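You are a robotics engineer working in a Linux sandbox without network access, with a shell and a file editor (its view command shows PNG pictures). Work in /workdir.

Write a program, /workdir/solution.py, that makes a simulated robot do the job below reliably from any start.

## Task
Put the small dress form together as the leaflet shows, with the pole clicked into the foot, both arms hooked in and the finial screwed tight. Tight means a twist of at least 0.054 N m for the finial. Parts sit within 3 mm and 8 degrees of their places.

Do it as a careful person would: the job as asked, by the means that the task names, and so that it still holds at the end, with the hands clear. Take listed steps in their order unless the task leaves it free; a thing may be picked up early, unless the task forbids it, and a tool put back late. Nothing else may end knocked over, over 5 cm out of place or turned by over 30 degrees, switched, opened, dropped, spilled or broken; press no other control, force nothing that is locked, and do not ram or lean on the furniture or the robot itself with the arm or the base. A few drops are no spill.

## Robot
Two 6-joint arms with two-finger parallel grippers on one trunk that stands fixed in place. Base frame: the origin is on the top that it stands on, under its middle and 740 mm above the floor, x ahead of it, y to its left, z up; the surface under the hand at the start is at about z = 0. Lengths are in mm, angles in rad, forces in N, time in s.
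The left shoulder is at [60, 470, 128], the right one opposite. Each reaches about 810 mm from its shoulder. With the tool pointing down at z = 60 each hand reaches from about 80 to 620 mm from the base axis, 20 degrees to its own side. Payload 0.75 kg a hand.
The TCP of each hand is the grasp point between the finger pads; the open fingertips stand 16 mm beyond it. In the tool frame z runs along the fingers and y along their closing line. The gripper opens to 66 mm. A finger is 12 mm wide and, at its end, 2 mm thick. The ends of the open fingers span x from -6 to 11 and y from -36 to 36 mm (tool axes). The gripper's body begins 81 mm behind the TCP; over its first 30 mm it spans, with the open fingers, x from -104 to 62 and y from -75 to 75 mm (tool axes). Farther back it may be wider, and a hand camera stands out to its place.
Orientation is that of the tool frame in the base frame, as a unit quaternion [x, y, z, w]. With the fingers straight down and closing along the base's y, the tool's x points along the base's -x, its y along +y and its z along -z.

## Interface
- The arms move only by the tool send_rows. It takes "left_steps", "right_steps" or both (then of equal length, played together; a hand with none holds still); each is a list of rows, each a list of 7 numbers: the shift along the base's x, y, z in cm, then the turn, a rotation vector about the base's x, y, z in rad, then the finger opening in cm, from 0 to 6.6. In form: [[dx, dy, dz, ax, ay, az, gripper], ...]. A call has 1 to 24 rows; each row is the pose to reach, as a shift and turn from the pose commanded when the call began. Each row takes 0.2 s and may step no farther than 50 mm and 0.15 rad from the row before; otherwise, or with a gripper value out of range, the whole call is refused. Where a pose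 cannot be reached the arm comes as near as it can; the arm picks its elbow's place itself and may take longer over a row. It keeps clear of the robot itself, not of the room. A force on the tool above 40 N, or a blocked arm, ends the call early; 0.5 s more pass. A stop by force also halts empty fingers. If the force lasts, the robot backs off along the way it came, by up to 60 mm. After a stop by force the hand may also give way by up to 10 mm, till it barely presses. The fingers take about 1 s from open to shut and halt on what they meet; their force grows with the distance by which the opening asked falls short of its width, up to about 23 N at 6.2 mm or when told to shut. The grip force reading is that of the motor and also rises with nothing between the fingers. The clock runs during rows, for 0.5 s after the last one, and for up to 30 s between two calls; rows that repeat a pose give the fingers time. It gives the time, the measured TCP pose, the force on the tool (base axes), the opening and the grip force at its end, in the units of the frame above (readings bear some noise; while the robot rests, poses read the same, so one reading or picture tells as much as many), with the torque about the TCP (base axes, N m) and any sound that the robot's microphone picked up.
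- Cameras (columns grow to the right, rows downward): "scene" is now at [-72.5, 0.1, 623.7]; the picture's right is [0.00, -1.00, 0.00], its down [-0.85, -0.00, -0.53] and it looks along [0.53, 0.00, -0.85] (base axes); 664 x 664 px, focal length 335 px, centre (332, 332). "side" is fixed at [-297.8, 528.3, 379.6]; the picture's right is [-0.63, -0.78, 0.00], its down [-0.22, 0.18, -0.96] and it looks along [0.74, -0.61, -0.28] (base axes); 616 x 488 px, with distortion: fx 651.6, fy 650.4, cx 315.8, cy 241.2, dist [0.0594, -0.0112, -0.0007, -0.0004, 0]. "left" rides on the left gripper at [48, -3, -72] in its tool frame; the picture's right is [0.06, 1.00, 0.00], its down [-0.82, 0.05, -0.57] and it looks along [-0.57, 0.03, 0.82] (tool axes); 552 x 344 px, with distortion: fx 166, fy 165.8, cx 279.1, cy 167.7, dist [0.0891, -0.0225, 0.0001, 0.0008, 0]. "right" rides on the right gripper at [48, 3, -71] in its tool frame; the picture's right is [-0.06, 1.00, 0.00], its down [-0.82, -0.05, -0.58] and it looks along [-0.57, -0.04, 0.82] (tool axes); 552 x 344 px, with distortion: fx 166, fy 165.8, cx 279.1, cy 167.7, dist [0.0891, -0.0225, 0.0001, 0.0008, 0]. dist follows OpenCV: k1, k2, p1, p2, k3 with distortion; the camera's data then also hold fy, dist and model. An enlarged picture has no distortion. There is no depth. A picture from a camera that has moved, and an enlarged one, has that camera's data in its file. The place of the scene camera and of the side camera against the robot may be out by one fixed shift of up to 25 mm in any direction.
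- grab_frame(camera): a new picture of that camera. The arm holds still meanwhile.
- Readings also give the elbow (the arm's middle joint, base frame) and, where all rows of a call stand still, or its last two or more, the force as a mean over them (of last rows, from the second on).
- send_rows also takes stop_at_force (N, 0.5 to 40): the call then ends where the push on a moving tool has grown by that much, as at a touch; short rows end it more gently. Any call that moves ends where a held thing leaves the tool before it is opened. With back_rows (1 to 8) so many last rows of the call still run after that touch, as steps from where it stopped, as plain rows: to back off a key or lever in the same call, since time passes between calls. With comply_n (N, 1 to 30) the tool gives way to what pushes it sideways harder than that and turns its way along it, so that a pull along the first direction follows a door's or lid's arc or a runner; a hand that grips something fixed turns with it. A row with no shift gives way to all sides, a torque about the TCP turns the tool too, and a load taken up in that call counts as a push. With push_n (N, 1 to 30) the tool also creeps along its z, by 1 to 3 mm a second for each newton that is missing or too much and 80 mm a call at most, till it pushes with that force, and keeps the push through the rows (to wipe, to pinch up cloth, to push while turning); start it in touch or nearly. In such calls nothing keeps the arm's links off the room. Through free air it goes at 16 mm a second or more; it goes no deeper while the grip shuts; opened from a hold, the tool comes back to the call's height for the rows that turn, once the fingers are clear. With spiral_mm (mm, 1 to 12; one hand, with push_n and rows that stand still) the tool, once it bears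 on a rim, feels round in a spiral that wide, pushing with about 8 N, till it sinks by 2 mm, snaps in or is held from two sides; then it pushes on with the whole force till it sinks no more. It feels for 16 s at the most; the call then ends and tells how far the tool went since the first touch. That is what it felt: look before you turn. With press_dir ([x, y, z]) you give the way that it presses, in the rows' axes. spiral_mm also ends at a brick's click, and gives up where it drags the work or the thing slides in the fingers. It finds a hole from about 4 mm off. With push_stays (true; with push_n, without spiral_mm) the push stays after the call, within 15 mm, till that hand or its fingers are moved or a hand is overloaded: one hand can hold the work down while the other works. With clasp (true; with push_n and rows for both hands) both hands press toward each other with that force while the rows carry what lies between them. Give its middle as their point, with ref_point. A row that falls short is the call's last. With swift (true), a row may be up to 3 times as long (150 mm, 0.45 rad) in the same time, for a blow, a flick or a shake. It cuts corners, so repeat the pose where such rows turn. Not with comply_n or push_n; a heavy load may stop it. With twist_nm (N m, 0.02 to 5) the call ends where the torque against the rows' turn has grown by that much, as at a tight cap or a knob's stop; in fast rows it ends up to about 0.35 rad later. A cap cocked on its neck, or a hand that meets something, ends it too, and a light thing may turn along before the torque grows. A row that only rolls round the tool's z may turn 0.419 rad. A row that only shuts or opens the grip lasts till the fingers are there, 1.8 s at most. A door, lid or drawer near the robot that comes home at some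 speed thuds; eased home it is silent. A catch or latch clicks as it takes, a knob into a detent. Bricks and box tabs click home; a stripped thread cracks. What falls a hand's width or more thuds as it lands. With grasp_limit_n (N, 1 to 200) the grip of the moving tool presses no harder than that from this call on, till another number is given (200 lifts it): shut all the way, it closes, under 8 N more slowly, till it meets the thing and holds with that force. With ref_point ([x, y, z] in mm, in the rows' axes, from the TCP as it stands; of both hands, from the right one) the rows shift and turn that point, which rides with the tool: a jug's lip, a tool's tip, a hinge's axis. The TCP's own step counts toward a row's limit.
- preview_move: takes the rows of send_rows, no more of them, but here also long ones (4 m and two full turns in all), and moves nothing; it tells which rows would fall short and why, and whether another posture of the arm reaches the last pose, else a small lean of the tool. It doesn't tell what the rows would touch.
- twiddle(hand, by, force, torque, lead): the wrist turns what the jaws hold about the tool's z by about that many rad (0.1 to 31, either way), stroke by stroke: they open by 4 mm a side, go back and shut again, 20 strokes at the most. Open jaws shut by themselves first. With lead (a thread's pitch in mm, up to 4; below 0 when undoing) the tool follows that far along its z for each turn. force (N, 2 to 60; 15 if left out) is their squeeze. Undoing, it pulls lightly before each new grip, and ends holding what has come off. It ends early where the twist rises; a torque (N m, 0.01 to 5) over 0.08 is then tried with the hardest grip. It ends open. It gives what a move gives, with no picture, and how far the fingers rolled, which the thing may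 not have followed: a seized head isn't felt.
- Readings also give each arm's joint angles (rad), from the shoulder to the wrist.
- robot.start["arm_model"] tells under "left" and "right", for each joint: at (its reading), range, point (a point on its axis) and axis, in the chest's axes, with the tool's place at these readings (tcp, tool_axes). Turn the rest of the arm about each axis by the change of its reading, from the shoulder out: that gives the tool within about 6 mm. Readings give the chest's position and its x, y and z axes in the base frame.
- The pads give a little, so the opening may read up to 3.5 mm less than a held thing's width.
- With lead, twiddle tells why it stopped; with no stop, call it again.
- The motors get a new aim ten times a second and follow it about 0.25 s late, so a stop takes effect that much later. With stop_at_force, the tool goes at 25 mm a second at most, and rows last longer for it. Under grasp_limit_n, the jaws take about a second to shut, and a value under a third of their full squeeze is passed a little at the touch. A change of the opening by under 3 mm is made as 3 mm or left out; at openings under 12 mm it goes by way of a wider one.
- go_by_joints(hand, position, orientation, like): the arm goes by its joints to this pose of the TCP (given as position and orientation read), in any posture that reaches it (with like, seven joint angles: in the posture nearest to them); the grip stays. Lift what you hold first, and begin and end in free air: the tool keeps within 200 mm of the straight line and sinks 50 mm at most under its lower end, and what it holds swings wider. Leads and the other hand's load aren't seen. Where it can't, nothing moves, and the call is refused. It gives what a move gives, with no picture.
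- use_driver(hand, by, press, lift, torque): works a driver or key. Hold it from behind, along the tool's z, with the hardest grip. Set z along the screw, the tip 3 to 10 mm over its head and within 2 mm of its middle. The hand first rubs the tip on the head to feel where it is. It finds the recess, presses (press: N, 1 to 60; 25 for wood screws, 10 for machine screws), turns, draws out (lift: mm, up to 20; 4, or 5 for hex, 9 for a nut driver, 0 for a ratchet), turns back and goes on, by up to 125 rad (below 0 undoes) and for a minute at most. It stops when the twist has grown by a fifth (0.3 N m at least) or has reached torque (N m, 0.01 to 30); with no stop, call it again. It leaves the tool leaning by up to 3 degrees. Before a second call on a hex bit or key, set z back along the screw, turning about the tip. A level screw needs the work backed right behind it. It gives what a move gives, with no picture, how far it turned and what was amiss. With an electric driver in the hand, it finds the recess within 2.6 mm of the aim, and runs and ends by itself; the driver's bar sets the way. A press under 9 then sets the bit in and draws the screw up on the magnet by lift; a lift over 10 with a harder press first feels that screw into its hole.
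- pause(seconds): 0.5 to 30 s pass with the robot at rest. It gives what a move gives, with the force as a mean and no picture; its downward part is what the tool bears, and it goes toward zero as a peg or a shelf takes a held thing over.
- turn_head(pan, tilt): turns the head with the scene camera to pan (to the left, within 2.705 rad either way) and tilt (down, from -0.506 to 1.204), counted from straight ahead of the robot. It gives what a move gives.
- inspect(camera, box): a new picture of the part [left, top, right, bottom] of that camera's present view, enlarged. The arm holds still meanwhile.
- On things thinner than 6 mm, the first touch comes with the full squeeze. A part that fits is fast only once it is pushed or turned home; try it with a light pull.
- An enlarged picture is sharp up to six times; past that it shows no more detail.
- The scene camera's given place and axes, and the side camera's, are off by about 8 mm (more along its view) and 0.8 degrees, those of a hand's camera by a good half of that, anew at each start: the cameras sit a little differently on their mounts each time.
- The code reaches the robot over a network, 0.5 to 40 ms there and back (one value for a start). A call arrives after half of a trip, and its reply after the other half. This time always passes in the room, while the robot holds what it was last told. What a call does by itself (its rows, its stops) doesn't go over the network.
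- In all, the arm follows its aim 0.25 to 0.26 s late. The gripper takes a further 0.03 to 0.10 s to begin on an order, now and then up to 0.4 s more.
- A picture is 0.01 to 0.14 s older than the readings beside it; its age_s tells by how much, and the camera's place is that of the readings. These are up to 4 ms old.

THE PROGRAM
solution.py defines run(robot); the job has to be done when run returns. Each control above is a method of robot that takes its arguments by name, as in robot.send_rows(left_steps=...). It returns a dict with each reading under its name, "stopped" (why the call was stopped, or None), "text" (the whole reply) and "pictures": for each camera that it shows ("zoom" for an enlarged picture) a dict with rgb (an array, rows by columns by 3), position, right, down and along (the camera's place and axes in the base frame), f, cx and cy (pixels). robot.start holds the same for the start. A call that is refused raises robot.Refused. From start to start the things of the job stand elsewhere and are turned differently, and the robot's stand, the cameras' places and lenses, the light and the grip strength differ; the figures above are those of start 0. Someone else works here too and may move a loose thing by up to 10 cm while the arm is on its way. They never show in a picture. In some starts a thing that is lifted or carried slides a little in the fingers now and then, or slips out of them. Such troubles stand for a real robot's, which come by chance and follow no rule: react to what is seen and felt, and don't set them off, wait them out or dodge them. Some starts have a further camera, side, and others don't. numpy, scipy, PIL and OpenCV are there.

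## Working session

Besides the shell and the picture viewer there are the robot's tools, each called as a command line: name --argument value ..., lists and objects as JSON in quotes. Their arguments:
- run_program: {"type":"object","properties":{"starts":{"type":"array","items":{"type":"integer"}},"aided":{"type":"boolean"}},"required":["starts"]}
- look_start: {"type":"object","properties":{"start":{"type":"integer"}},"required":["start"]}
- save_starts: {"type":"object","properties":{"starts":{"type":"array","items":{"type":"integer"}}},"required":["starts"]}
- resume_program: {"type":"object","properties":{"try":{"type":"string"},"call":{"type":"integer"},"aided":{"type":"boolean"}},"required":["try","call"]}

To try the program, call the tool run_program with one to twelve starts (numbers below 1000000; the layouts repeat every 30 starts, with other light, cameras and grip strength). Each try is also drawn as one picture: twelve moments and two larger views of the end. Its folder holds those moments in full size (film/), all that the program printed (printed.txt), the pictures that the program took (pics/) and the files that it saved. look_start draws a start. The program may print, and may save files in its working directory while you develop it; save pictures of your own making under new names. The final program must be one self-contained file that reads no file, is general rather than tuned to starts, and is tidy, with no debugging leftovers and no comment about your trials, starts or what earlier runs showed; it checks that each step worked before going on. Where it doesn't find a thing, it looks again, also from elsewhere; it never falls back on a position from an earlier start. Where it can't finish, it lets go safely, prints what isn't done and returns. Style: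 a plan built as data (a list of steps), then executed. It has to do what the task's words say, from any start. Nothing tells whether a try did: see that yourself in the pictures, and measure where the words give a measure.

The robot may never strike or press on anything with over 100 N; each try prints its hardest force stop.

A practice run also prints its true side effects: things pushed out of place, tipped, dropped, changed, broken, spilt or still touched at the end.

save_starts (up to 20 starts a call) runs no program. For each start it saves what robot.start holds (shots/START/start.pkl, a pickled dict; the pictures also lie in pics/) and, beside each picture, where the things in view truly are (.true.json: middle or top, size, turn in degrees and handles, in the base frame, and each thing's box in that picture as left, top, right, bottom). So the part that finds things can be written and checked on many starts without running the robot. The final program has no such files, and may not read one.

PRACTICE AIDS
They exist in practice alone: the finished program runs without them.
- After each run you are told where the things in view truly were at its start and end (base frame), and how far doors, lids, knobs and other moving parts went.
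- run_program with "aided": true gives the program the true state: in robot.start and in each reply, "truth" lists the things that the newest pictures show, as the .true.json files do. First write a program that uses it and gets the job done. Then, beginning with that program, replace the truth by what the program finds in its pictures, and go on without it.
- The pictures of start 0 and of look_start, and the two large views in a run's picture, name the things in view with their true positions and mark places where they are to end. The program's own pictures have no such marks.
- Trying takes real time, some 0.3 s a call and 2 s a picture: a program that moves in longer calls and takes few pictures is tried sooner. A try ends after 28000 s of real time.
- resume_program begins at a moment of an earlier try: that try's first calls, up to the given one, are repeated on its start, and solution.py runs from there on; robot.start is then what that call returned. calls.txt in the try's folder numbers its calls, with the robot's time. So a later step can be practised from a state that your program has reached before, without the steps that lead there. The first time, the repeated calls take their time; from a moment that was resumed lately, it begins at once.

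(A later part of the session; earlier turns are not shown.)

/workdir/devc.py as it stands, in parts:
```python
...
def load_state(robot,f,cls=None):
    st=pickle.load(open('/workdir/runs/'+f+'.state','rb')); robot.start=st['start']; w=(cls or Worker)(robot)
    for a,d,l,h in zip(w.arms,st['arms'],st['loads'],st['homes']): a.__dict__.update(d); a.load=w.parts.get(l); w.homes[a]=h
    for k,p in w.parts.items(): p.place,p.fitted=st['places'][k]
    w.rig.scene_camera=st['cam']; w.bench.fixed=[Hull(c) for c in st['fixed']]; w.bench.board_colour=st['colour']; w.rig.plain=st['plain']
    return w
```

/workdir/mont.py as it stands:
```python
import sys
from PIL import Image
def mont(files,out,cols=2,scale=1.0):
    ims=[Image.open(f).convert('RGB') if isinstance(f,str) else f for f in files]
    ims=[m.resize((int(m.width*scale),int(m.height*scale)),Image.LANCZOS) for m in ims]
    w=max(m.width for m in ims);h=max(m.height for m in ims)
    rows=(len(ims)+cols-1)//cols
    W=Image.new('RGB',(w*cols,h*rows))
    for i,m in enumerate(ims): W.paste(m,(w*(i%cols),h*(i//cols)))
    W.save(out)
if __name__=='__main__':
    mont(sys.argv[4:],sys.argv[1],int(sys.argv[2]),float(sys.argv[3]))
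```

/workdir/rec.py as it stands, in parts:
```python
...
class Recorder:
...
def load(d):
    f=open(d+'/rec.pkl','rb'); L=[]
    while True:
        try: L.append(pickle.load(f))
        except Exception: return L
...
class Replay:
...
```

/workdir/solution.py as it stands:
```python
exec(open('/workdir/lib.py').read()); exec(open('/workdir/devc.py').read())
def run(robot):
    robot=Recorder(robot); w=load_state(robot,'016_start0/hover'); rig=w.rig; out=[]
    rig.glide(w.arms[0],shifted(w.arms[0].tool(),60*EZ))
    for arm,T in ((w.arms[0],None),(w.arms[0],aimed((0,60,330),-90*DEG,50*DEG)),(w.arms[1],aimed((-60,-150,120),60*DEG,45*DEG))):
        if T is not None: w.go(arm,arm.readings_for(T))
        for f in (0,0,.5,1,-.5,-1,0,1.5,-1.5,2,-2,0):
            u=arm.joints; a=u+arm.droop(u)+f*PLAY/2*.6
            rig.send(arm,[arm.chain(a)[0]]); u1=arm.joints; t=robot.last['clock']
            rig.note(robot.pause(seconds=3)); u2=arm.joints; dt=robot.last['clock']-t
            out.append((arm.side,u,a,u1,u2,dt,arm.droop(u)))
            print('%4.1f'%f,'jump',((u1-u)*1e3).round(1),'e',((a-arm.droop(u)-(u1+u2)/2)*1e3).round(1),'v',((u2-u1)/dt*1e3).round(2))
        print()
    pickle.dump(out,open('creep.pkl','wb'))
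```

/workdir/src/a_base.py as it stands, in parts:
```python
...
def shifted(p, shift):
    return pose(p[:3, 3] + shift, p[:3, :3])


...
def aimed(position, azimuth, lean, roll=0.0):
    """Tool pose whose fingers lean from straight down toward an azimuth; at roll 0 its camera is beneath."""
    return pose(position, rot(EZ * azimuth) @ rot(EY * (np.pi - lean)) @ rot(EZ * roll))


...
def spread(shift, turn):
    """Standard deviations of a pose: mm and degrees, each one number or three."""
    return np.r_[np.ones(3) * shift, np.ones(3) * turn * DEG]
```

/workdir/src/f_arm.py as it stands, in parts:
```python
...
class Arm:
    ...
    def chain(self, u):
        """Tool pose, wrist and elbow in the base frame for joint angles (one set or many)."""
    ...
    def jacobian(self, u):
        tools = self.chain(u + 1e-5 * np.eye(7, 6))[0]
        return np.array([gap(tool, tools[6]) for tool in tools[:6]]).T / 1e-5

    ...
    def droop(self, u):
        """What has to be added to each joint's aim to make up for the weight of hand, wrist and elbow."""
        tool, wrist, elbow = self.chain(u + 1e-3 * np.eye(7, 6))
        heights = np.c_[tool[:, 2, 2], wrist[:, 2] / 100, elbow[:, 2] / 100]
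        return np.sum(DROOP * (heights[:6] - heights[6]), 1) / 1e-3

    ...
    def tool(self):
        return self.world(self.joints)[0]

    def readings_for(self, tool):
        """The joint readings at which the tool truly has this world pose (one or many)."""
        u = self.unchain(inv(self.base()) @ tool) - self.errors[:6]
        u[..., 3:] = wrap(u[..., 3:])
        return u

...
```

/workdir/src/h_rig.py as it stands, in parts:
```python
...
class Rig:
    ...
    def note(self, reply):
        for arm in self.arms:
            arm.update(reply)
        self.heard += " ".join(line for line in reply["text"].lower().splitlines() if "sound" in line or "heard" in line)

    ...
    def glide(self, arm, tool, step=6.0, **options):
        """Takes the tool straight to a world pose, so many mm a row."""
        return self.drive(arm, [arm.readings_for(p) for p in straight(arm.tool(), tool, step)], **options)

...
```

resume_program --try "016_start0" --call 110

```text
start 0: the program ran to its end; ended at 348 s after 76 calls; force stops 0; side effects: form pole is still touched; picture: runs/018_start0/film.png
truly, at the start (base frame, mm): wooden stem middle [264.0, -187.0, 24.0], turned -42.0 degrees; hip block middle [299.0, 101.0, 28.0], turned -6.0 degrees; waist block middle [415.0, -185.0, 23.0], turned -173.0 degrees; chest block middle [374.0, -325.0, 26.0], turned -173.0 degrees; shoulder block middle [427.0, 264.0, 23.0], turned -36.0 degrees; neck block middle [147.0, -103.0, 11.0], turned -35.0 degrees; neck plate middle [258.0, 272.0, 14.0], turned -148.0 degrees; padded arm middle [280.0, -42.0, 17.0], turned 0.0 degrees; padded arm middle [466.0, -38.0, 17.0], turned -180.0 degrees; square pole middle [485.0, 95.0, 123.0], turned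 -90.0 degrees; finial middle [418.0, 115.0, 22.0], turned -101.0 degrees; dress form foot middle [380.0, -40.0, 32.0], turned -90.0 degrees; brown project board middle [470.0, -40.0, 19.0], turned -90.0 degrees; leaflet middle [634.0, -40.0, 142.0], turned -90.0 degrees
truly, at the end (base frame, mm): wooden stem middle [264.0, -187.0, 24.0], turned -42.0 degrees; hip block middle [299.0, 101.0, 28.0], turned -6.0 degrees; waist block middle [415.0, -185.0, 23.0], turned -173.0 degrees; chest block middle [374.0, -325.0, 26.0], turned -173.0 degrees; shoulder block middle [427.0, 264.0, 23.0], turned -36.0 degrees; neck block middle [147.0, -103.0, 11.0], turned -35.0 degrees; neck plate middle [258.0, 272.0, 14.0], turned -148.0 degrees; padded arm middle [280.0, -42.0, 17.0], turned 0.0 degrees; padded arm middle [466.0, -38.0, 17.0], turned -180.0 degrees; square pole middle [381.0, 23.0, 334.0], turned -90.0 degrees; finial middle [418.0, 115.0, 22.0], turned -101.0 degrees; dress form foot middle [380.0, -40.0, 32.0], turned -90.0 degrees; brown project board middle [470.0, -40.0, 19.0], turned -90.0 degrees; leaflet middle [634.0, -40.0, 142.0], turned -90.0 degrees
1.8  0.2] v [-0.06  0.12  0.13  0.33 -0.04 -0.02]
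 1.0 jump [ 0.4  0.1 -0.5  4.9  6.6 -2.8] e [ 1.4  8.4  4.9 -2.8 -3.2  4.8] v [-0.01  0.27  0.38  0.33 -0.44  0.06]
-0.5 jump [-0.1 -0.3  6.4  0.5 -5.3  1.8] e [-0.5 -3.6 -9.6 -1.9  4.5 -2.7] v [-0.14 -0.39  0.38  0.03 -0.34 -0.1 ]
-1.0 jump [-0.2 -0.  -0.2 -0.  -0.1 -0.1] e [-1.4 -8.6 -3.8 -2.3 -3.  -2.1] v [-0.08 -0.22 -0.61 -0.18  0.21  0.09]
 0.0 jump [-0.4 -0.2 -0.2  0.9 -0.7  0.1] e [ 0.1  0.2  0.1 -0.2  0.5  0.5] v [ 0.16  0.02  0.1  -0.38  0.15 -0.37]
 1.5 jump [ 0.   0.7  7.3  2.9 -0.2  1.7] e [ 2.4 12.7 -0.1  0.2  3.5  1.4] v [0.12 0.08 0.3  0.56 0.43 0.04]
-1.5 jump [-0.4 -0.2 -1.4  0.1  2.8 -1.9] e [ -2.3 -12.9  -3.7  -3.9  -6.9  -0.9] v [-0.   -0.24 -1.47 -0.11  0.06 -0.16]
 2.0 jump [0.9 2.1 5.1 6.  1.  2.6] e [ 1.9 14.4  4.2 -0.5  3.8  1.7] v [ 0.44  0.88  0.51 -0.04  0.33 -0.03]
-2.0 jump [-2.5  0.3 -4.2 -0.7 -0.3 -0.9] e [ -0.8 -17.6  -4.6  -4.9  -4.6  -3.4] v [-0.17 -0.4  -0.79  0.14 -0.28  0.04]
 0.0 jump [ 0.1 -0.6  1.2 -0.2 -1.5 -1.1] e [ 0.   0.8 -2.4  0.2  1.6  1. ] v [-0.08 -0.13  0.7  -0.01 -0.06  0.04]

 0.0 jump [ 2.8  0.   4.5 -1.8 -3.7  0.9] e [-2.7 -0.1 -3.7 -2.8  3.7  3.9] v [-0.08  0.06 -0.47  2.61  0.02 -2.74]
 0.0 jump [ 0.2 -0.2  0.2  2.  -0.6 -2.1] e [-0.3  0.1 -0.3 -2.6  0.9  2.2] v [ 0.08  0.04  0.04  0.38 -0.2  -0.1 ]
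 0.5 jump [ 0.4 -0.1  0.2  0.8  0.1 -1.2] e [0.6 4.6 1.4 0.9 1.2 2.6] v [-0.06  0.06  0.54 -0.19  0.   -0.18]
 1.0 jump [ 0.2 -0.4  1.5 13.4 -0.1 -8. ] e [ 1.2  9.4  2.6 -4.7  2.7  5.1] v [ 0.22  0.04  0.57 -3.41  0.1   2.87]
-0.5 jump [-0.5  0.5 -0.3  5.9  1.4 -8.8] e [-0.2 -4.7 -1.6 -5.8 -2.8  7.2] v [-0.14 -0.19 -0.39 -0.83  0.03  0.27]
-1.0 jump [-0.2  0.1 -0.1 -4.7  0.1 -1.6] e [-1.3 -8.6 -3.8  3.  -2.8 -1.5] v [-0.16 -0.27 -0.73 -0.57  0.03  0.57]
 0.0 jump [ -0.5  -0.1  -0.2  14.9   1.  -16.4] e [  0.4   0.4  -0.6 -17.1  -0.1  18.5] v [ 0.06 -0.18  0.49  1.24 -0.48 -1.21]
 1.5 jump [ 1.8  0.8  0.4 -5.3  2.3 11.7] e [ 0.9 11.8  6.5  9.2  1.7 -8.7] v [0.04 0.55 0.45 0.08 0.07 0.09]
-1.5 jump [ -3.7   0.1   0.2  12.1   0.2 -21. ] e [  1.1 -13.4  -6.1 -15.6  -4.2  17.5] v [-0.01 -0.12 -1.02 -0.31  0.01  0.19]
 2.0 jump [ 0.2  4.5  2.8 10.2  1.7 -5.7] e [ 3.2 12.7  5.7 -6.5  3.2  9.6] v [0.13 0.45 0.95 0.96 0.29 0.17]
-2.0 jump [-0.9 -1.3 -2.6 -7.9 -0.2 -0.8] e [ -2.2 -15.8  -5.7   3.7  -5.5  -2.6] v [-0.31 -0.51 -1.07 -0.72  0.14 -0.47]
 0.0 jump [-0.3 -0.1 -0.7  4.6 -2.  -5.5] e [ 0.1  0.3  0.6 -2.5  1.9  3.2] v [ 0.07 -0.11  0.03 -1.2   0.05  1.31]
```

```bash
cd /workdir; head -18 runs/018_start0/printed.txt
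```

```text
 0.0 jump [-0.1 -0.6 -1.7  3.4  3.5 -1.4] e [ 0.3  0.4  3.3 -3.6 -4.   1.6] v [-0.07  0.14 -0.87  0.14  0.3  -0.13]
 0.0 jump [ 0.3  0.3 -1.  -0.8  3.9 -0.3] e [-0.1 -0.5  2.5  0.4 -4.2 -0.1] v [-0.07  0.07 -0.82  0.25  0.15  0.23]
 0.5 jump [ 0.5 -0.6  4.3 -0.1 -0.8  3.1] e [ 0.2  4.9 -1.6  1.4  2.  -2.1] v [ 0.11  0.13 -0.07  0.    0.08  0.05]
 1.0 jump [0.1 0.1 4.7 1.9 0.3 1.9] e [ 1.2  8.7 -0.9  1.2  2.2 -0.4] v [ 0.32  0.11  0.71 -0.22  0.09  0.35]
-0.5 jump [ 0.3 -0.3 -2.4  0.   2.6 -0.4] e [-1.3 -4.1  1.1 -1.  -4.4 -1. ] v [ 0.04 -0.07 -0.68 -0.18  0.23  0.18]
-1.0 jump [-0.3 -0.2 -0.2  1.   0.  -0.4] e [-1.2 -8.7 -3.6 -3.8 -2.4 -1.7] v [-0.2  -0.06 -0.74  0.05 -0.21  0.02]
 0.0 jump [ 0.3 -0.4 -2.2  0.4  4.3  0.3] e [-0.5  0.3  3.  -0.3 -4.8  0. ] v [ 0.11  0.05 -0.49 -0.05  0.29 -0.16]
 1.5 jump [ 0.5  0.1  2.5  3.5 -0.1  0.8] e [ 1.5 12.8  1.7  0.9  4.   1.6] v [ 0.36  0.35  1.94 -0.23  0.1   0.45]
-1.5 jump [-0.4 -0.2 -1.9 -3.5  0.1 -0.2] e [ -2.1 -12.9  -4.2  -0.1  -4.2  -3.2] v [-0.09 -0.24 -0.9  -0.23  0.01  0.13]
 2.0 jump [ 1.7 -0.2  5.3  4.7 -0.5  1.3] e [ 1.6 17.6  3.4  0.   5.5  2.2] v [0.16 0.31 0.86 0.37 0.24 0.4 ]
-2.0 jump [-0.   0.4  0.3 -7.3 -6.   3.2] e [ -3.6 -17.3  -9.7   1.9   0.7  -7. ] v [ 0.03 -0.64 -0.41  0.01 -0.02 -0.25]
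 0.0 jump [ 0.1 -0.2 -0.6 -0.   2.9  0.8] e [-0.2  0.1  1.8 -0.5 -3.7 -0.4] v [ 0.03  0.06 -0.68  0.3   0.43 -0.23]

 0.0 jump [ 0.5  0.3 -1.3 -0.7  1.2  0.5] e [-0.5  0.   1.   0.7 -1.2 -0.2] v [-0.04 -0.18  0.16  0.01  0.02 -0.13]
 0.0 jump [ 0.  -0.1 -0.1 -0.  -0.  -0. ] e [ 0.1 -0.1  0.7 -0.  -0.3  0.2] v [-0.07  0.08 -0.31  0.02  0.18 -0.08]
 0.5 jump [ 0.1 -0.4  0.8  2.4 -0.4  0.9] e [ 1.   4.7  1.5 -1.6  1.8  0.2] v [-0.06  0.12  0.13  0.33 -0.04 -0.02]
 1.0 jump [ 0.4  0.1 -0.5  4.9  6.6 -2.8] e [ 1.4  8.4  4.9 -2.8 -3.2  4.8] v [-0.01  0.27  0.38  0.33 -0.44  0.06]
-0.5 jump [-0.1 -0.3  6.4  0.5 -5.3  1.8] e [-0.5 -3.6 -9.6 -1.9  4.5 -2.7] v [-0.14 -0.39  0.38  0.03 -0.34 -0.1 ]
```

```bash
cd /workdir; cat > exp7.py <<'EOF'
exec(open('/workdir/lib.py').read()); exec(open('/workdir/devc.py').read())
def gbj(rig,arm,a):
    T=arm.chain(a)[0]; like=np.zeros(7); like[JOINTS]=a*arm.signs
    r=rig.robot.go_by_joints(hand=arm.side,position=T[:3,3].tolist(),orientation=Rotation.from_matrix(T[:3,:3]).as_quat().tolist(),like=like.tolist())
    rig.note(r); arm.aim=T; return r
def run(robot):
    robot=Recorder(robot); w=load_state(robot,'016_start0/hover'); rig=w.rig; out=[]
    rig.glide(w.arms[0],shifted(w.arms[0].tool(),3*EZ))
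    for arm,T in ((w.arms[0],None),(w.arms[1],aimed((-60,-150,120),60*DEG,45*DEG))):
        if T is not None: w.go(arm,arm.readings_for(T))
        for f in (0,0,.5,1,-.5,-1,0,1.5,-1.5,2,-2,0):
            u=arm.joints; a=u+arm.droop(u)+f*PLAY/2*.6; t0=robot.last['clock']; r0=time.time()
            r=gbj(rig,arm,a); u1=arm.joints; t=robot.last['clock']; r0=time.time()-r0
            rig.note(robot.pause(seconds=3)); u2=arm.joints; dt=robot.last['clock']-t
            out.append((arm.side,u,a,u1,u2,dt,arm.droop(u)))
            print('%4.1f %.1fs %.1f'%(f,t-t0,r0),'jump',((u1-u)*1e3).round(1),'e',((a-arm.droop(u)-(u1+u2)/2)*1e3).round(1),'v',((u2-u1)/dt*1e3).round(2))
        print(r['text'][:150])
EOF
cp exp7.py solution.py
```

```text
(no output)
```

resume_program --try "016_start0" --call 110

```text
start 0: the program ran to its end; ended at 293 s after 51 calls; force stops 0; side effects: form pole is still touched; picture: runs/019_start0/film.png
truly, at the start (base frame, mm): wooden stem middle [264.0, -187.0, 24.0], turned -42.0 degrees; hip block middle [299.0, 101.0, 28.0], turned -6.0 degrees; waist block middle [415.0, -185.0, 23.0], turned -173.0 degrees; chest block middle [374.0, -325.0, 26.0], turned -173.0 degrees; shoulder block middle [427.0, 264.0, 23.0], turned -36.0 degrees; neck block middle [147.0, -103.0, 11.0], turned -35.0 degrees; neck plate middle [258.0, 272.0, 14.0], turned -148.0 degrees; padded arm middle [280.0, -42.0, 17.0], turned 0.0 degrees; padded arm middle [466.0, -38.0, 17.0], turned -180.0 degrees; square pole middle [485.0, 95.0, 123.0], turned -90.0 degrees; finial middle [418.0, 115.0, 22.0], turned -101.0 degrees; dress form foot middle [380.0, -40.0, 32.0], turned -90.0 degrees; brown project board middle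 [470.0, -40.0, 19.0], turned -90.0 degrees; leaflet middle [634.0, -40.0, 142.0], turned -90.0 degrees
truly, at the end (base frame, mm): wooden stem middle [264.0, -187.0, 24.0], turned -42.0 degrees; hip block middle [299.0, 101.0, 28.0], turned -6.0 degrees; waist block middle [415.0, -185.0, 23.0], turned -173.0 degrees; chest block middle [374.0, -325.0, 26.0], turned -173.0 degrees; shoulder block middle [427.0, 264.0, 23.0], turned -36.0 degrees; neck block middle [147.0, -103.0, 11.0], turned -35.0 degrees; neck plate middle [258.0, 272.0, 14.0], turned -148.0 degrees; padded arm middle [280.0, -42.0, 17.0], turned 0.0 degrees; padded arm middle [466.0, -38.0, 17.0], turned -180.0 degrees; square pole middle [380.0, -37.0, 175.0], turned -88.0 degrees; finial middle [418.0, 115.0, 22.0], turned -101.0 degrees; dress form foot middle [380.0, -40.0, 32.0], turned -90.0 degrees; brown project board middle [470.0, -40.0, 19.0], turned -90.0 degrees; leaflet middle [634.0, -40.0, 142.0], turned -90.0 degrees
 0.18 -0.05]
 1.5 0.7s 0.6 jump [-0.1 -0.4  2.7  3.6  1.1  0.2] e [ 2.3 13.3  4.   0.6  2.6  3. ] v [ 0.26  0.32  0.5  -0.09  0.22 -0.04]
-1.5 0.7s 0.8 jump [-0.2  0.2 -2.7  1.8  1.4 -4.9] e [ -2.1 -13.1  -4.3  -5.4  -4.5   1.8] v [-0.21 -0.36 -0.39 -0.22 -0.55 -0.02]
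 2.0 0.8s 0.8 jump [ 0.5 -0.8  6.3  4.1  0.9  1.6] e [ 3.  19.   3.5  1.3  5.   2.5] v [ 0.04 -0.11  0.22  0.02 -0.25  0.03]
-2.0 0.7s 1.0 jump [-1.1  1.1 -9.8  1.8  1.3 -2.2] e [ -2.4 -18.4   0.8  -4.1  -6.8  -1.5] v [-0.06 -0.36 -0.69 -1.76  0.08 -0.28]
 0.0 0.8s 0.8 jump [-0.1 -0.5  0.1  0.8  2.   1.3] e [-0.1  0.8  0.4 -1.4 -2.8 -1.5] v [ 0.1  -0.17 -0.33  0.32  0.46  0.12]
clock: 233.1
left_position: [372.3, -41.6, 153.1]
left_orientation: [0.658, 0.68, -0.221, 0.235]
left_contact_force: [-6.5, 6.0, -5.2]
left_torque: [-
 0.0 0.7s 0.6 jump [  1.8   0.1   1.8 -13.8   1.9  14.3] e [-1.  -0.1 -1.8  3.8 -1.9 -1.6] v [-0.43  0.01 -0.04  5.71 -0.01 -7.25]
 0.0 0.7s 0.9 jump [-0.3 -0.4  0.3  0.6 -0.5  0.1] e [ 0.   0.5 -0.8 -0.7  1.2 -0.1] v [ 0.13 -0.06  0.28  0.02 -0.4   0.01]
 0.5 0.7s 0.5 jump [-0.  -0.2  0.1 -5.   0.7  6. ] e [ 1.   4.9  2.4  6.   0.2 -4.3] v [-0.03 -0.08  0.06  0.22  0.27 -0.4 ]
 1.0 0.7s 0.6 jump [ 0.1  0.3  0.2 11.2 -0.3 -8. ] e [ 1.8  8.8  4.1 -8.5  2.4  9.8] v [-0.02 -0.07  0.42  0.04  0.38  0.18]
-0.5 0.7s 0.5 jump [-0.  -0.1  0.3 -2.5  0.3  0.3] e [-0.8 -4.6 -2.   0.5 -1.7 -1. ] v [-0.02  0.11 -0.46  0.37  0.01 -0.19]
-1.0 0.7s 0.5 jump [ -1.2  -0.3  -0.2 -13.1   0.6   6.7] e [-0.5 -8.3 -3.1 10.5 -3.9 -8.7] v [-0.07 -0.23 -1.01 -0.07  0.37 -0.07]
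 0.0 0.8s 0.6 jump [ -0.4   0.5  -0.4  13.8  -0.  -15.7] e [  0.5  -0.2  -0.4 -16.1   0.6  18.1] v [-0.1  -0.18  0.48  1.32 -0.36 -1.39]
 1.5 0.8s 0.6 jump [ 1.6 -0.1 -0.1 -8.6  3.4 16.1] e [  0.7  12.7   7.1  12.6   0.6 -12.9] v [ 0.22  0.53  0.39  0.04  0.02 -0.01]
-1.5 0.7s 0.6 jump [-2.4  1.3 -0.2  1.5 -1.1 -9.1] e [  0.3 -14.   -5.5  -5.4  -3.6   6.1] v [-0.36 -0.43 -1.1  -0.14  0.36 -0.06]
 2.0 0.7s 0.5 jump [1.7 3.9 0.3 0.4 2.5 7.2] e [ 2.3 13.1  7.4  0.2  2.1  0.8] v [-0.25  0.62  1.43  2.75  0.48 -2.17]
-2.0 0.8s 0.4 jump [ -1.2  -2.6  -3.8 -16.6  -1.9   7.3] e [ -2.2 -14.3  -4.7  12.2  -3.8 -12.6] v [-0.12 -0.66 -0.96 -0.58  0.14  0.63]
 0.0 0.7s 0.4 jump [  0.1   0.2  -1.   14.6   0.5 -19.3] e [ 0.   0.   1.5 -1.3 -0.4  2.6] v [-0.06 -0.13 -0.32 -7.61 -0.05  9.52]
clock: 289.9
left_position: [373.3, -41.1, 154.6]
left_orientation: [0.659, 0.68, -0.22, 0.235]
left_contact_force: [0.4, 0.1, -1.9]
left_torque: [0.0
```

```bash
cd /workdir; head -12 runs/019_start0/printed.txt
```

```text
 0.0 0.7s 0.6 jump [ 0.1 -0.8 -0.1  1.1  0.5 -1.4] e [-0.2  0.8  0.4 -0.9 -1.3  0.8] v [ 0.06  0.01 -0.16 -0.1   0.47  0.34]
 0.0 0.7s 0.5 jump [0. 0. 0. 0. 0. 0.] e [ 0.1  0.1 -0.2  0.  -0.1  0. ] v [-0.07 -0.07  0.1  -0.    0.04 -0.02]
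 0.5 0.7s 0.5 jump [-0.   0.1 -0.1  5.9  0.8 -1.4] e [ 1.1  4.   3.  -5.4 -0.1  1.9] v [-0.08  0.2  -0.18  0.48  0.41  0.27]
 1.0 0.7s 0.6 jump [ 0.4 -0.8  2.9 -0.4  1.1  1.4] e [1.1 9.4 2.3 2.7 1.5 1. ] v [ 0.17  0.25 -0.06  0.2   0.03 -0.15]
-0.5 0.7s 0.7 jump [0.2 0.3 0.3 1.6 0.3 1. ] e [-1.  -4.4 -2.9 -2.8 -1.4 -1.8] v [-0.06 -0.2   0.06 -0.07 -0.16 -0.15]
-1.0 0.7s 0.9 jump [-0.5 -0.1 -0.6  1.5 -0.  -1.8] e [-1.4 -8.4 -3.8 -3.7 -2.5 -0.4] v [ 0.05 -0.27 -0.39 -0.29 -0.11  0.06]
 0.0 0.7s 0.7 jump [-0.1 -0.  -0.6  1.   3.4  1.7] e [-0.1 -0.1  1.4 -1.  -3.7 -1.6] v [ 0.09  0.05 -0.48  0.03  0.18 -0.05]
 1.5 0.7s 0.6 jump [-0.1 -0.4  2.7  3.6  1.1  0.2] e [ 2.3 13.3  4.   0.6  2.6  3. ] v [ 0.26  0.32  0.5  -0.09  0.22 -0.04]
-1.5 0.7s 0.8 jump [-0.2  0.2 -2.7  1.8  1.4 -4.9] e [ -2.1 -13.1  -4.3  -5.4  -4.5   1.8] v [-0.21 -0.36 -0.39 -0.22 -0.55 -0.02]
 2.0 0.8s 0.8 jump [ 0.5 -0.8  6.3  4.1  0.9  1.6] e [ 3.  19.   3.5  1.3  5.   2.5] v [ 0.04 -0.11  0.22  0.02 -0.25  0.03]
-2.0 0.7s 1.0 jump [-1.1  1.1 -9.8  1.8  1.3 -2.2] e [ -2.4 -18.4   0.8  -4.1  -6.8  -1.5] v [-0.06 -0.36 -0.69 -1.76  0.08 -0.28]
 0.0 0.8s 0.8 jump [-0.1 -0.5  0.1  0.8  2.   1.3] e [-0.1  0.8  0.4 -1.4 -2.8 -1.5] v [ 0.1  -0.17 -0.33  0.32  0.46  0.12]
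```

```bash
cd /workdir
python3 - <<'EOF'
exec(open('/workdir/lib.py').read()); exec(open('/workdir/devc.py').read())
L=load('runs/018_start0'); C=pickle.load(open('runs/018_start0/creep.pkl','rb')); st=Replay('runs/016_start0').start
P=[r for n,k,r in L if n=='pause']
for blk in range(3):
  E=[];T=[]
  for (side,u,a,u1,u2,dt,dr),r in list(zip(C,P))[12*blk:12*blk+12]:
    arm=Arm(side,st); J=arm.jacobian(u2); E.append(a-dr-u2); T.append(J.T@np.r_[np.array(r[side+'_contact_force'])/1000,r[side+'_torque']])
  E=np.array(E);T=np.array(T); print('u',u2)
  for j in range(6): c=np.polyfit(E[:,j],T[:,j],1); print(j,c,np.corrcoef(E[:,j],T[:,j])[0,1].round(2),T[:,j].round(1))
EOF
```

```text
u [-0.9   0.5   1.05 -0.42  1.07  0.74]
0 [-183.46   -0.48] -0.42 [-0.4 -1.4 -0.4 -0.5 -1.1  0.1 -0.4 -0.3 -0.1 -0.1  0.8 -1.1]
1 [-159.31    1.42] -0.88 [ 2.1  2.2  1.3 -1.   2.8  2.1  2.1 -1.5  2.8 -1.8  3.1  2.6]
2 [260.15   1.56] 0.49 [ 3.8  3.6  1.6 -1.5  3.6  1.   2.5 -1.5  2.3 -1.3  0.9  3.8]
3 [-55.11   0.14] -0.33 [ 0.4  0.1  0.1 -0.2  0.4  0.3  0.3 -0.4  0.5 -0.4  0.5  0.2]
4 [-262.5     0.38] -0.84 [ 2.3  2.2  0.8 -0.9  1.8  0.   1.2 -0.7  0.9 -0.5 -0.4  2.1]
5 [-10.62   0.  ] -0.54 [ 0.   0.   0.   0.   0.1  0.  -0.  -0.   0.1 -0.1  0.  -0. ]
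u [-0.79  0.32  1.05 -0.53  1.21  0.8 ]
0 [-118.44    0.18] -0.22 [ 0.1 -0.4  0.1  0.   1.5  0.9 -0.1 -0.4 -0.6 -0.5  0.4  0.9]
1 [-139.43    0.76] -0.89 [ 1.1  1.1 -0.1  0.1  1.   1.5  0.5 -0.4  3.5 -1.1  3.  -1. ]
2 [111.78   0.47] 0.29 [ 1.6  1.2 -0.4  0.7 -1.4  0.3 -0.   0.5  2.7 -0.7  2.2 -2.3]
3 [-106.29   -0.01] -0.61 [ 0.4  0.2 -0.1  0.1  0.3  0.3 -0.  -0.1  0.6 -0.3  0.8 -0.2]
4 [-154.08   -0.1 ] -0.63 [ 0.9  0.6 -0.4  0.5 -1.6 -0.5 -0.4  0.5  0.7 -0.3  0.7 -1.5]
5 [-4.95  0.  ] -0.28 [ 0.   0.  -0.  -0.  -0.  -0.1  0.  -0.   0.  -0.   0.1 -0. ]
u [ 0.71 -0.15  2.35  0.86  0.37 -1.18]
0 [-162.23   -0.07] -0.45 [ 0.5 -0.2 -0.5 -1.2  0.   0.2  0.5 -0.3  0.5 -0.6 -0.1  0.1]
1 [-168.31    0.32] -0.97 [ 0.3 -0.2 -1.  -0.4  1.2  2.  -0.2 -1.7  2.7 -1.4  2.8  0.3]
2 [-385.39   -0.1 ] -0.79 [ 0.7 -0.5 -1.9 -0.8  1.2  1.7 -1.2 -1.5  2.3 -1.4  1.9 -0. ]
3 [ 0.13 -0.02] 0.01 [-0.1 -0.1  0.1 -0.  -0.  -0.1  0.1  0.1 -0.1  0.  -0.2  0.1]
4 [-81.94  -0.13] -0.59 [ 0.4 -0.  -0.6 -0.8 -0.   0.2 -0.1 -0.5  0.5 -0.7  0.3 -0.2]
5 [-2.01  0.  ] -0.23 [-0.1 -0.1 -0.1  0.   0.1  0.  -0.1 -0.   0.1 -0.1  0.1  0.1]
```

```bash
cd /workdir; cat > exp7.py <<'EOF'
exec(open('/workdir/lib.py').read()); exec(open('/workdir/devc.py').read())
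import re
def extra(r): return [l for l in r['text'].splitlines() if not re.match(r'(clock|left[_ ]|right[_ ]|chest|head)',l)]
def tr(r,names): return [(np.array(t['centre'])-(380,-40,0)).tolist()+[t['tilt'],t['yaw']] for t in r.get('truth',[]) if t['name'] in names]
def run(robot):
    now=robot.start; robot=Recorder(robot); w=load_state(robot,'016_start0/hover'); rig=w.rig; arm=w.arms[0]; rig.note(now)
    for n,c in ((6,None),(12,2),(20,2),(30,2)):
        T=arm.read; t=robot.last['clock']
        r=robot.send_rows(left_steps=[[0]*7]*12,push_n=n,press_dir=[0,0,-1],**({'comply_n':c} if c else {})); rig.note(r)
        print(n,round(r['clock']-t,1),r['stopped'],extra(r),gap(arm.read,T)/spread(1,1),arm.force,tr(r,('square pole','dress form foot')),[k for k in r if k not in now])
    T=arm.read; r=robot.send_rows(left_steps=[[0]*7]*3); rig.note(r); print(gap(arm.read,T)/spread(1,1),arm.force,extra(r))
    T=arm.read; r=robot.send_rows(left_steps=[[0]*6+[2]]*3); rig.note(r); print(gap(arm.read,T)/spread(1,1),arm.force,extra(r),tr(r,('square pole','dress form foot')))
    r=robot.inspect(camera='scene',box=[250,150,450,350]); print(r.keys(),r['text'][:300])
EOF
cp exp7.py solution.py
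```

```text
(no output)
```

resume_program --try "016_start0" --call 123 --aided true

```text
start 0: the program ran to its end; ended at 209 s after 7 calls; force stops 0; side effects: form pole is still touched; picture: runs/020_start0/film.png
truly, at the start (base frame, mm): wooden stem middle [264.0, -187.0, 24.0], turned -42.0 degrees; hip block middle [299.0, 101.0, 28.0], turned -6.0 degrees; waist block middle [415.0, -185.0, 23.0], turned -173.0 degrees; chest block middle [374.0, -325.0, 26.0], turned -173.0 degrees; shoulder block middle [427.0, 264.0, 23.0], turned -36.0 degrees; neck block middle [147.0, -103.0, 11.0], turned -35.0 degrees; neck plate middle [258.0, 272.0, 14.0], turned -148.0 degrees; padded arm middle [280.0, -42.0, 17.0], turned 0.0 degrees; padded arm middle [466.0, -38.0, 17.0], turned -180.0 degrees; square pole middle [485.0, 95.0, 123.0], turned -90.0 degrees; finial middle [418.0, 115.0, 22.0], turned -101.0 degrees; dress form foot middle [380.0, -40.0, 32.0], turned -90.0 degrees; brown project board middle [470.0, -40.0, 19.0], turned -90.0 degrees; leaflet middle [634.0, -40.0, 142.0], turned -90.0 degrees
truly, at the end (base frame, mm): wooden stem middle [264.0, -187.0, 24.0], turned -42.0 degrees; hip block middle [299.0, 101.0, 28.0], turned -6.0 degrees; waist block middle [415.0, -185.0, 23.0], turned -173.0 degrees; chest block middle [374.0, -325.0, 26.0], turned -173.0 degrees; shoulder block middle [427.0, 264.0, 23.0], turned -36.0 degrees; neck block middle [147.0, -103.0, 11.0], turned -35.0 degrees; neck plate middle [258.0, 272.0, 14.0], turned -148.0 degrees; padded arm middle [280.0, -42.0, 17.0], turned 0.0 degrees; padded arm middle [466.0, -38.0, 17.0], turned -180.0 degrees; square pole middle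 [380.0, -40.0, 138.0], turned -90.0 degrees; finial middle [418.0, 115.0, 22.0], turned -101.0 degrees; dress form foot middle [380.0, -40.0, 32.0], turned -90.0 degrees; brown project board middle [470.0, -40.0, 19.0], turned -90.0 degrees; leaflet middle [634.0, -40.0, 142.0], turned -90.0 degrees
6 3.5 None [] [ 0.2  -0.5  -0.5  -0.33 -0.04 -0.08] [2.  1.8 9.4] [[0.0, 0.0, 139.0, 0, -87.0], [0.0, 0.0, 32.0, 0, -90.0]] ['left_mean force', 'right_mean force']
12 2.9 None [] [ 0.6  -1.6  -0.4  -0.79 -0.21  0.24] [ 4.4 -1.5 12.7] [[2.0, -2.0, 139.0, 2, -89.0], [0.0, 0.0, 32.0, 0, -90.0]] ['left_mean force', 'right_mean force']
20 2.8 None ['heard: snap'] [ -2.1   -4.4  -11.2   -1.26  -0.47   0.06] [ 2.1 -1.4 22. ] [[0.0, 0.0, 138.0, 0, -90.0], [0.0, 0.0, 32.0, 0, -90.0]] ['left_mean force', 'right_mean force', 'heard']
30 3.0 None [] [-0.7  -6.    0.7  -2.83 -0.15  0.86] [ 0.7  0.8 33.9] [[0.0, 0.0, 138.0, 0, -90.0], [0.0, 0.0, 32.0, 0, -90.0]] ['left_mean force', 'right_mean force']
[ 0.   -0.3   0.   -0.1  -0.05  0.11] [-1.6  2.3 34.4] []
[ 1.9   0.3  -0.2  -0.03 -0.78 -0.38] [-8.1  9.8 29.1] [] [[0.0, 0.0, 138.0, 0, -90.0], [0.0, 0.0, 32.0, 0, -90.0]]
dict_keys(['stopped', 'text', '3.32 times; it has an f, cx and cy of its own', 'truth', 'pictures']) 3.32 times; it has an f, cx and cy of its own
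```

```bash
cd /workdir && ls && wc -l src/*.py lib.py devc.py
```

```text
__pycache__
dev.py
devc.py
exp1.py
exp2.py
exp3.py
exp4.py
exp5.py
exp6.py
exp7.py
grid.pkl
kin.py
lib.py
m1.png
m2.png
mont.py
pics
plot.py
rec.py
runs
shots
solution.py
src
start0
t1.py
t2.py
t3.py
t4.py
t5.py
t6.py
t7.py
t8.py
t9.py
t_find.py
t_grid.py
t_hand.py
t_kin.py
t_plan.py
t_shape.py
t_spots.py
t_views.py
truth.py
views0.pkl
  100 src/a_base.py
   87 src/b_view.py
  140 src/c_grid.py
  232 src/d_shape.py
  115 src/e_parts.py
  160 src/f_arm.py
  127 src/g_space.py
  152 src/h_rig.py
  127 src/i_find.py
   93 src/j_bench.py
  116 src/k_plan.py
  126 src/l_work.py
   32 lib.py
   35 devc.py
 1642 total
```

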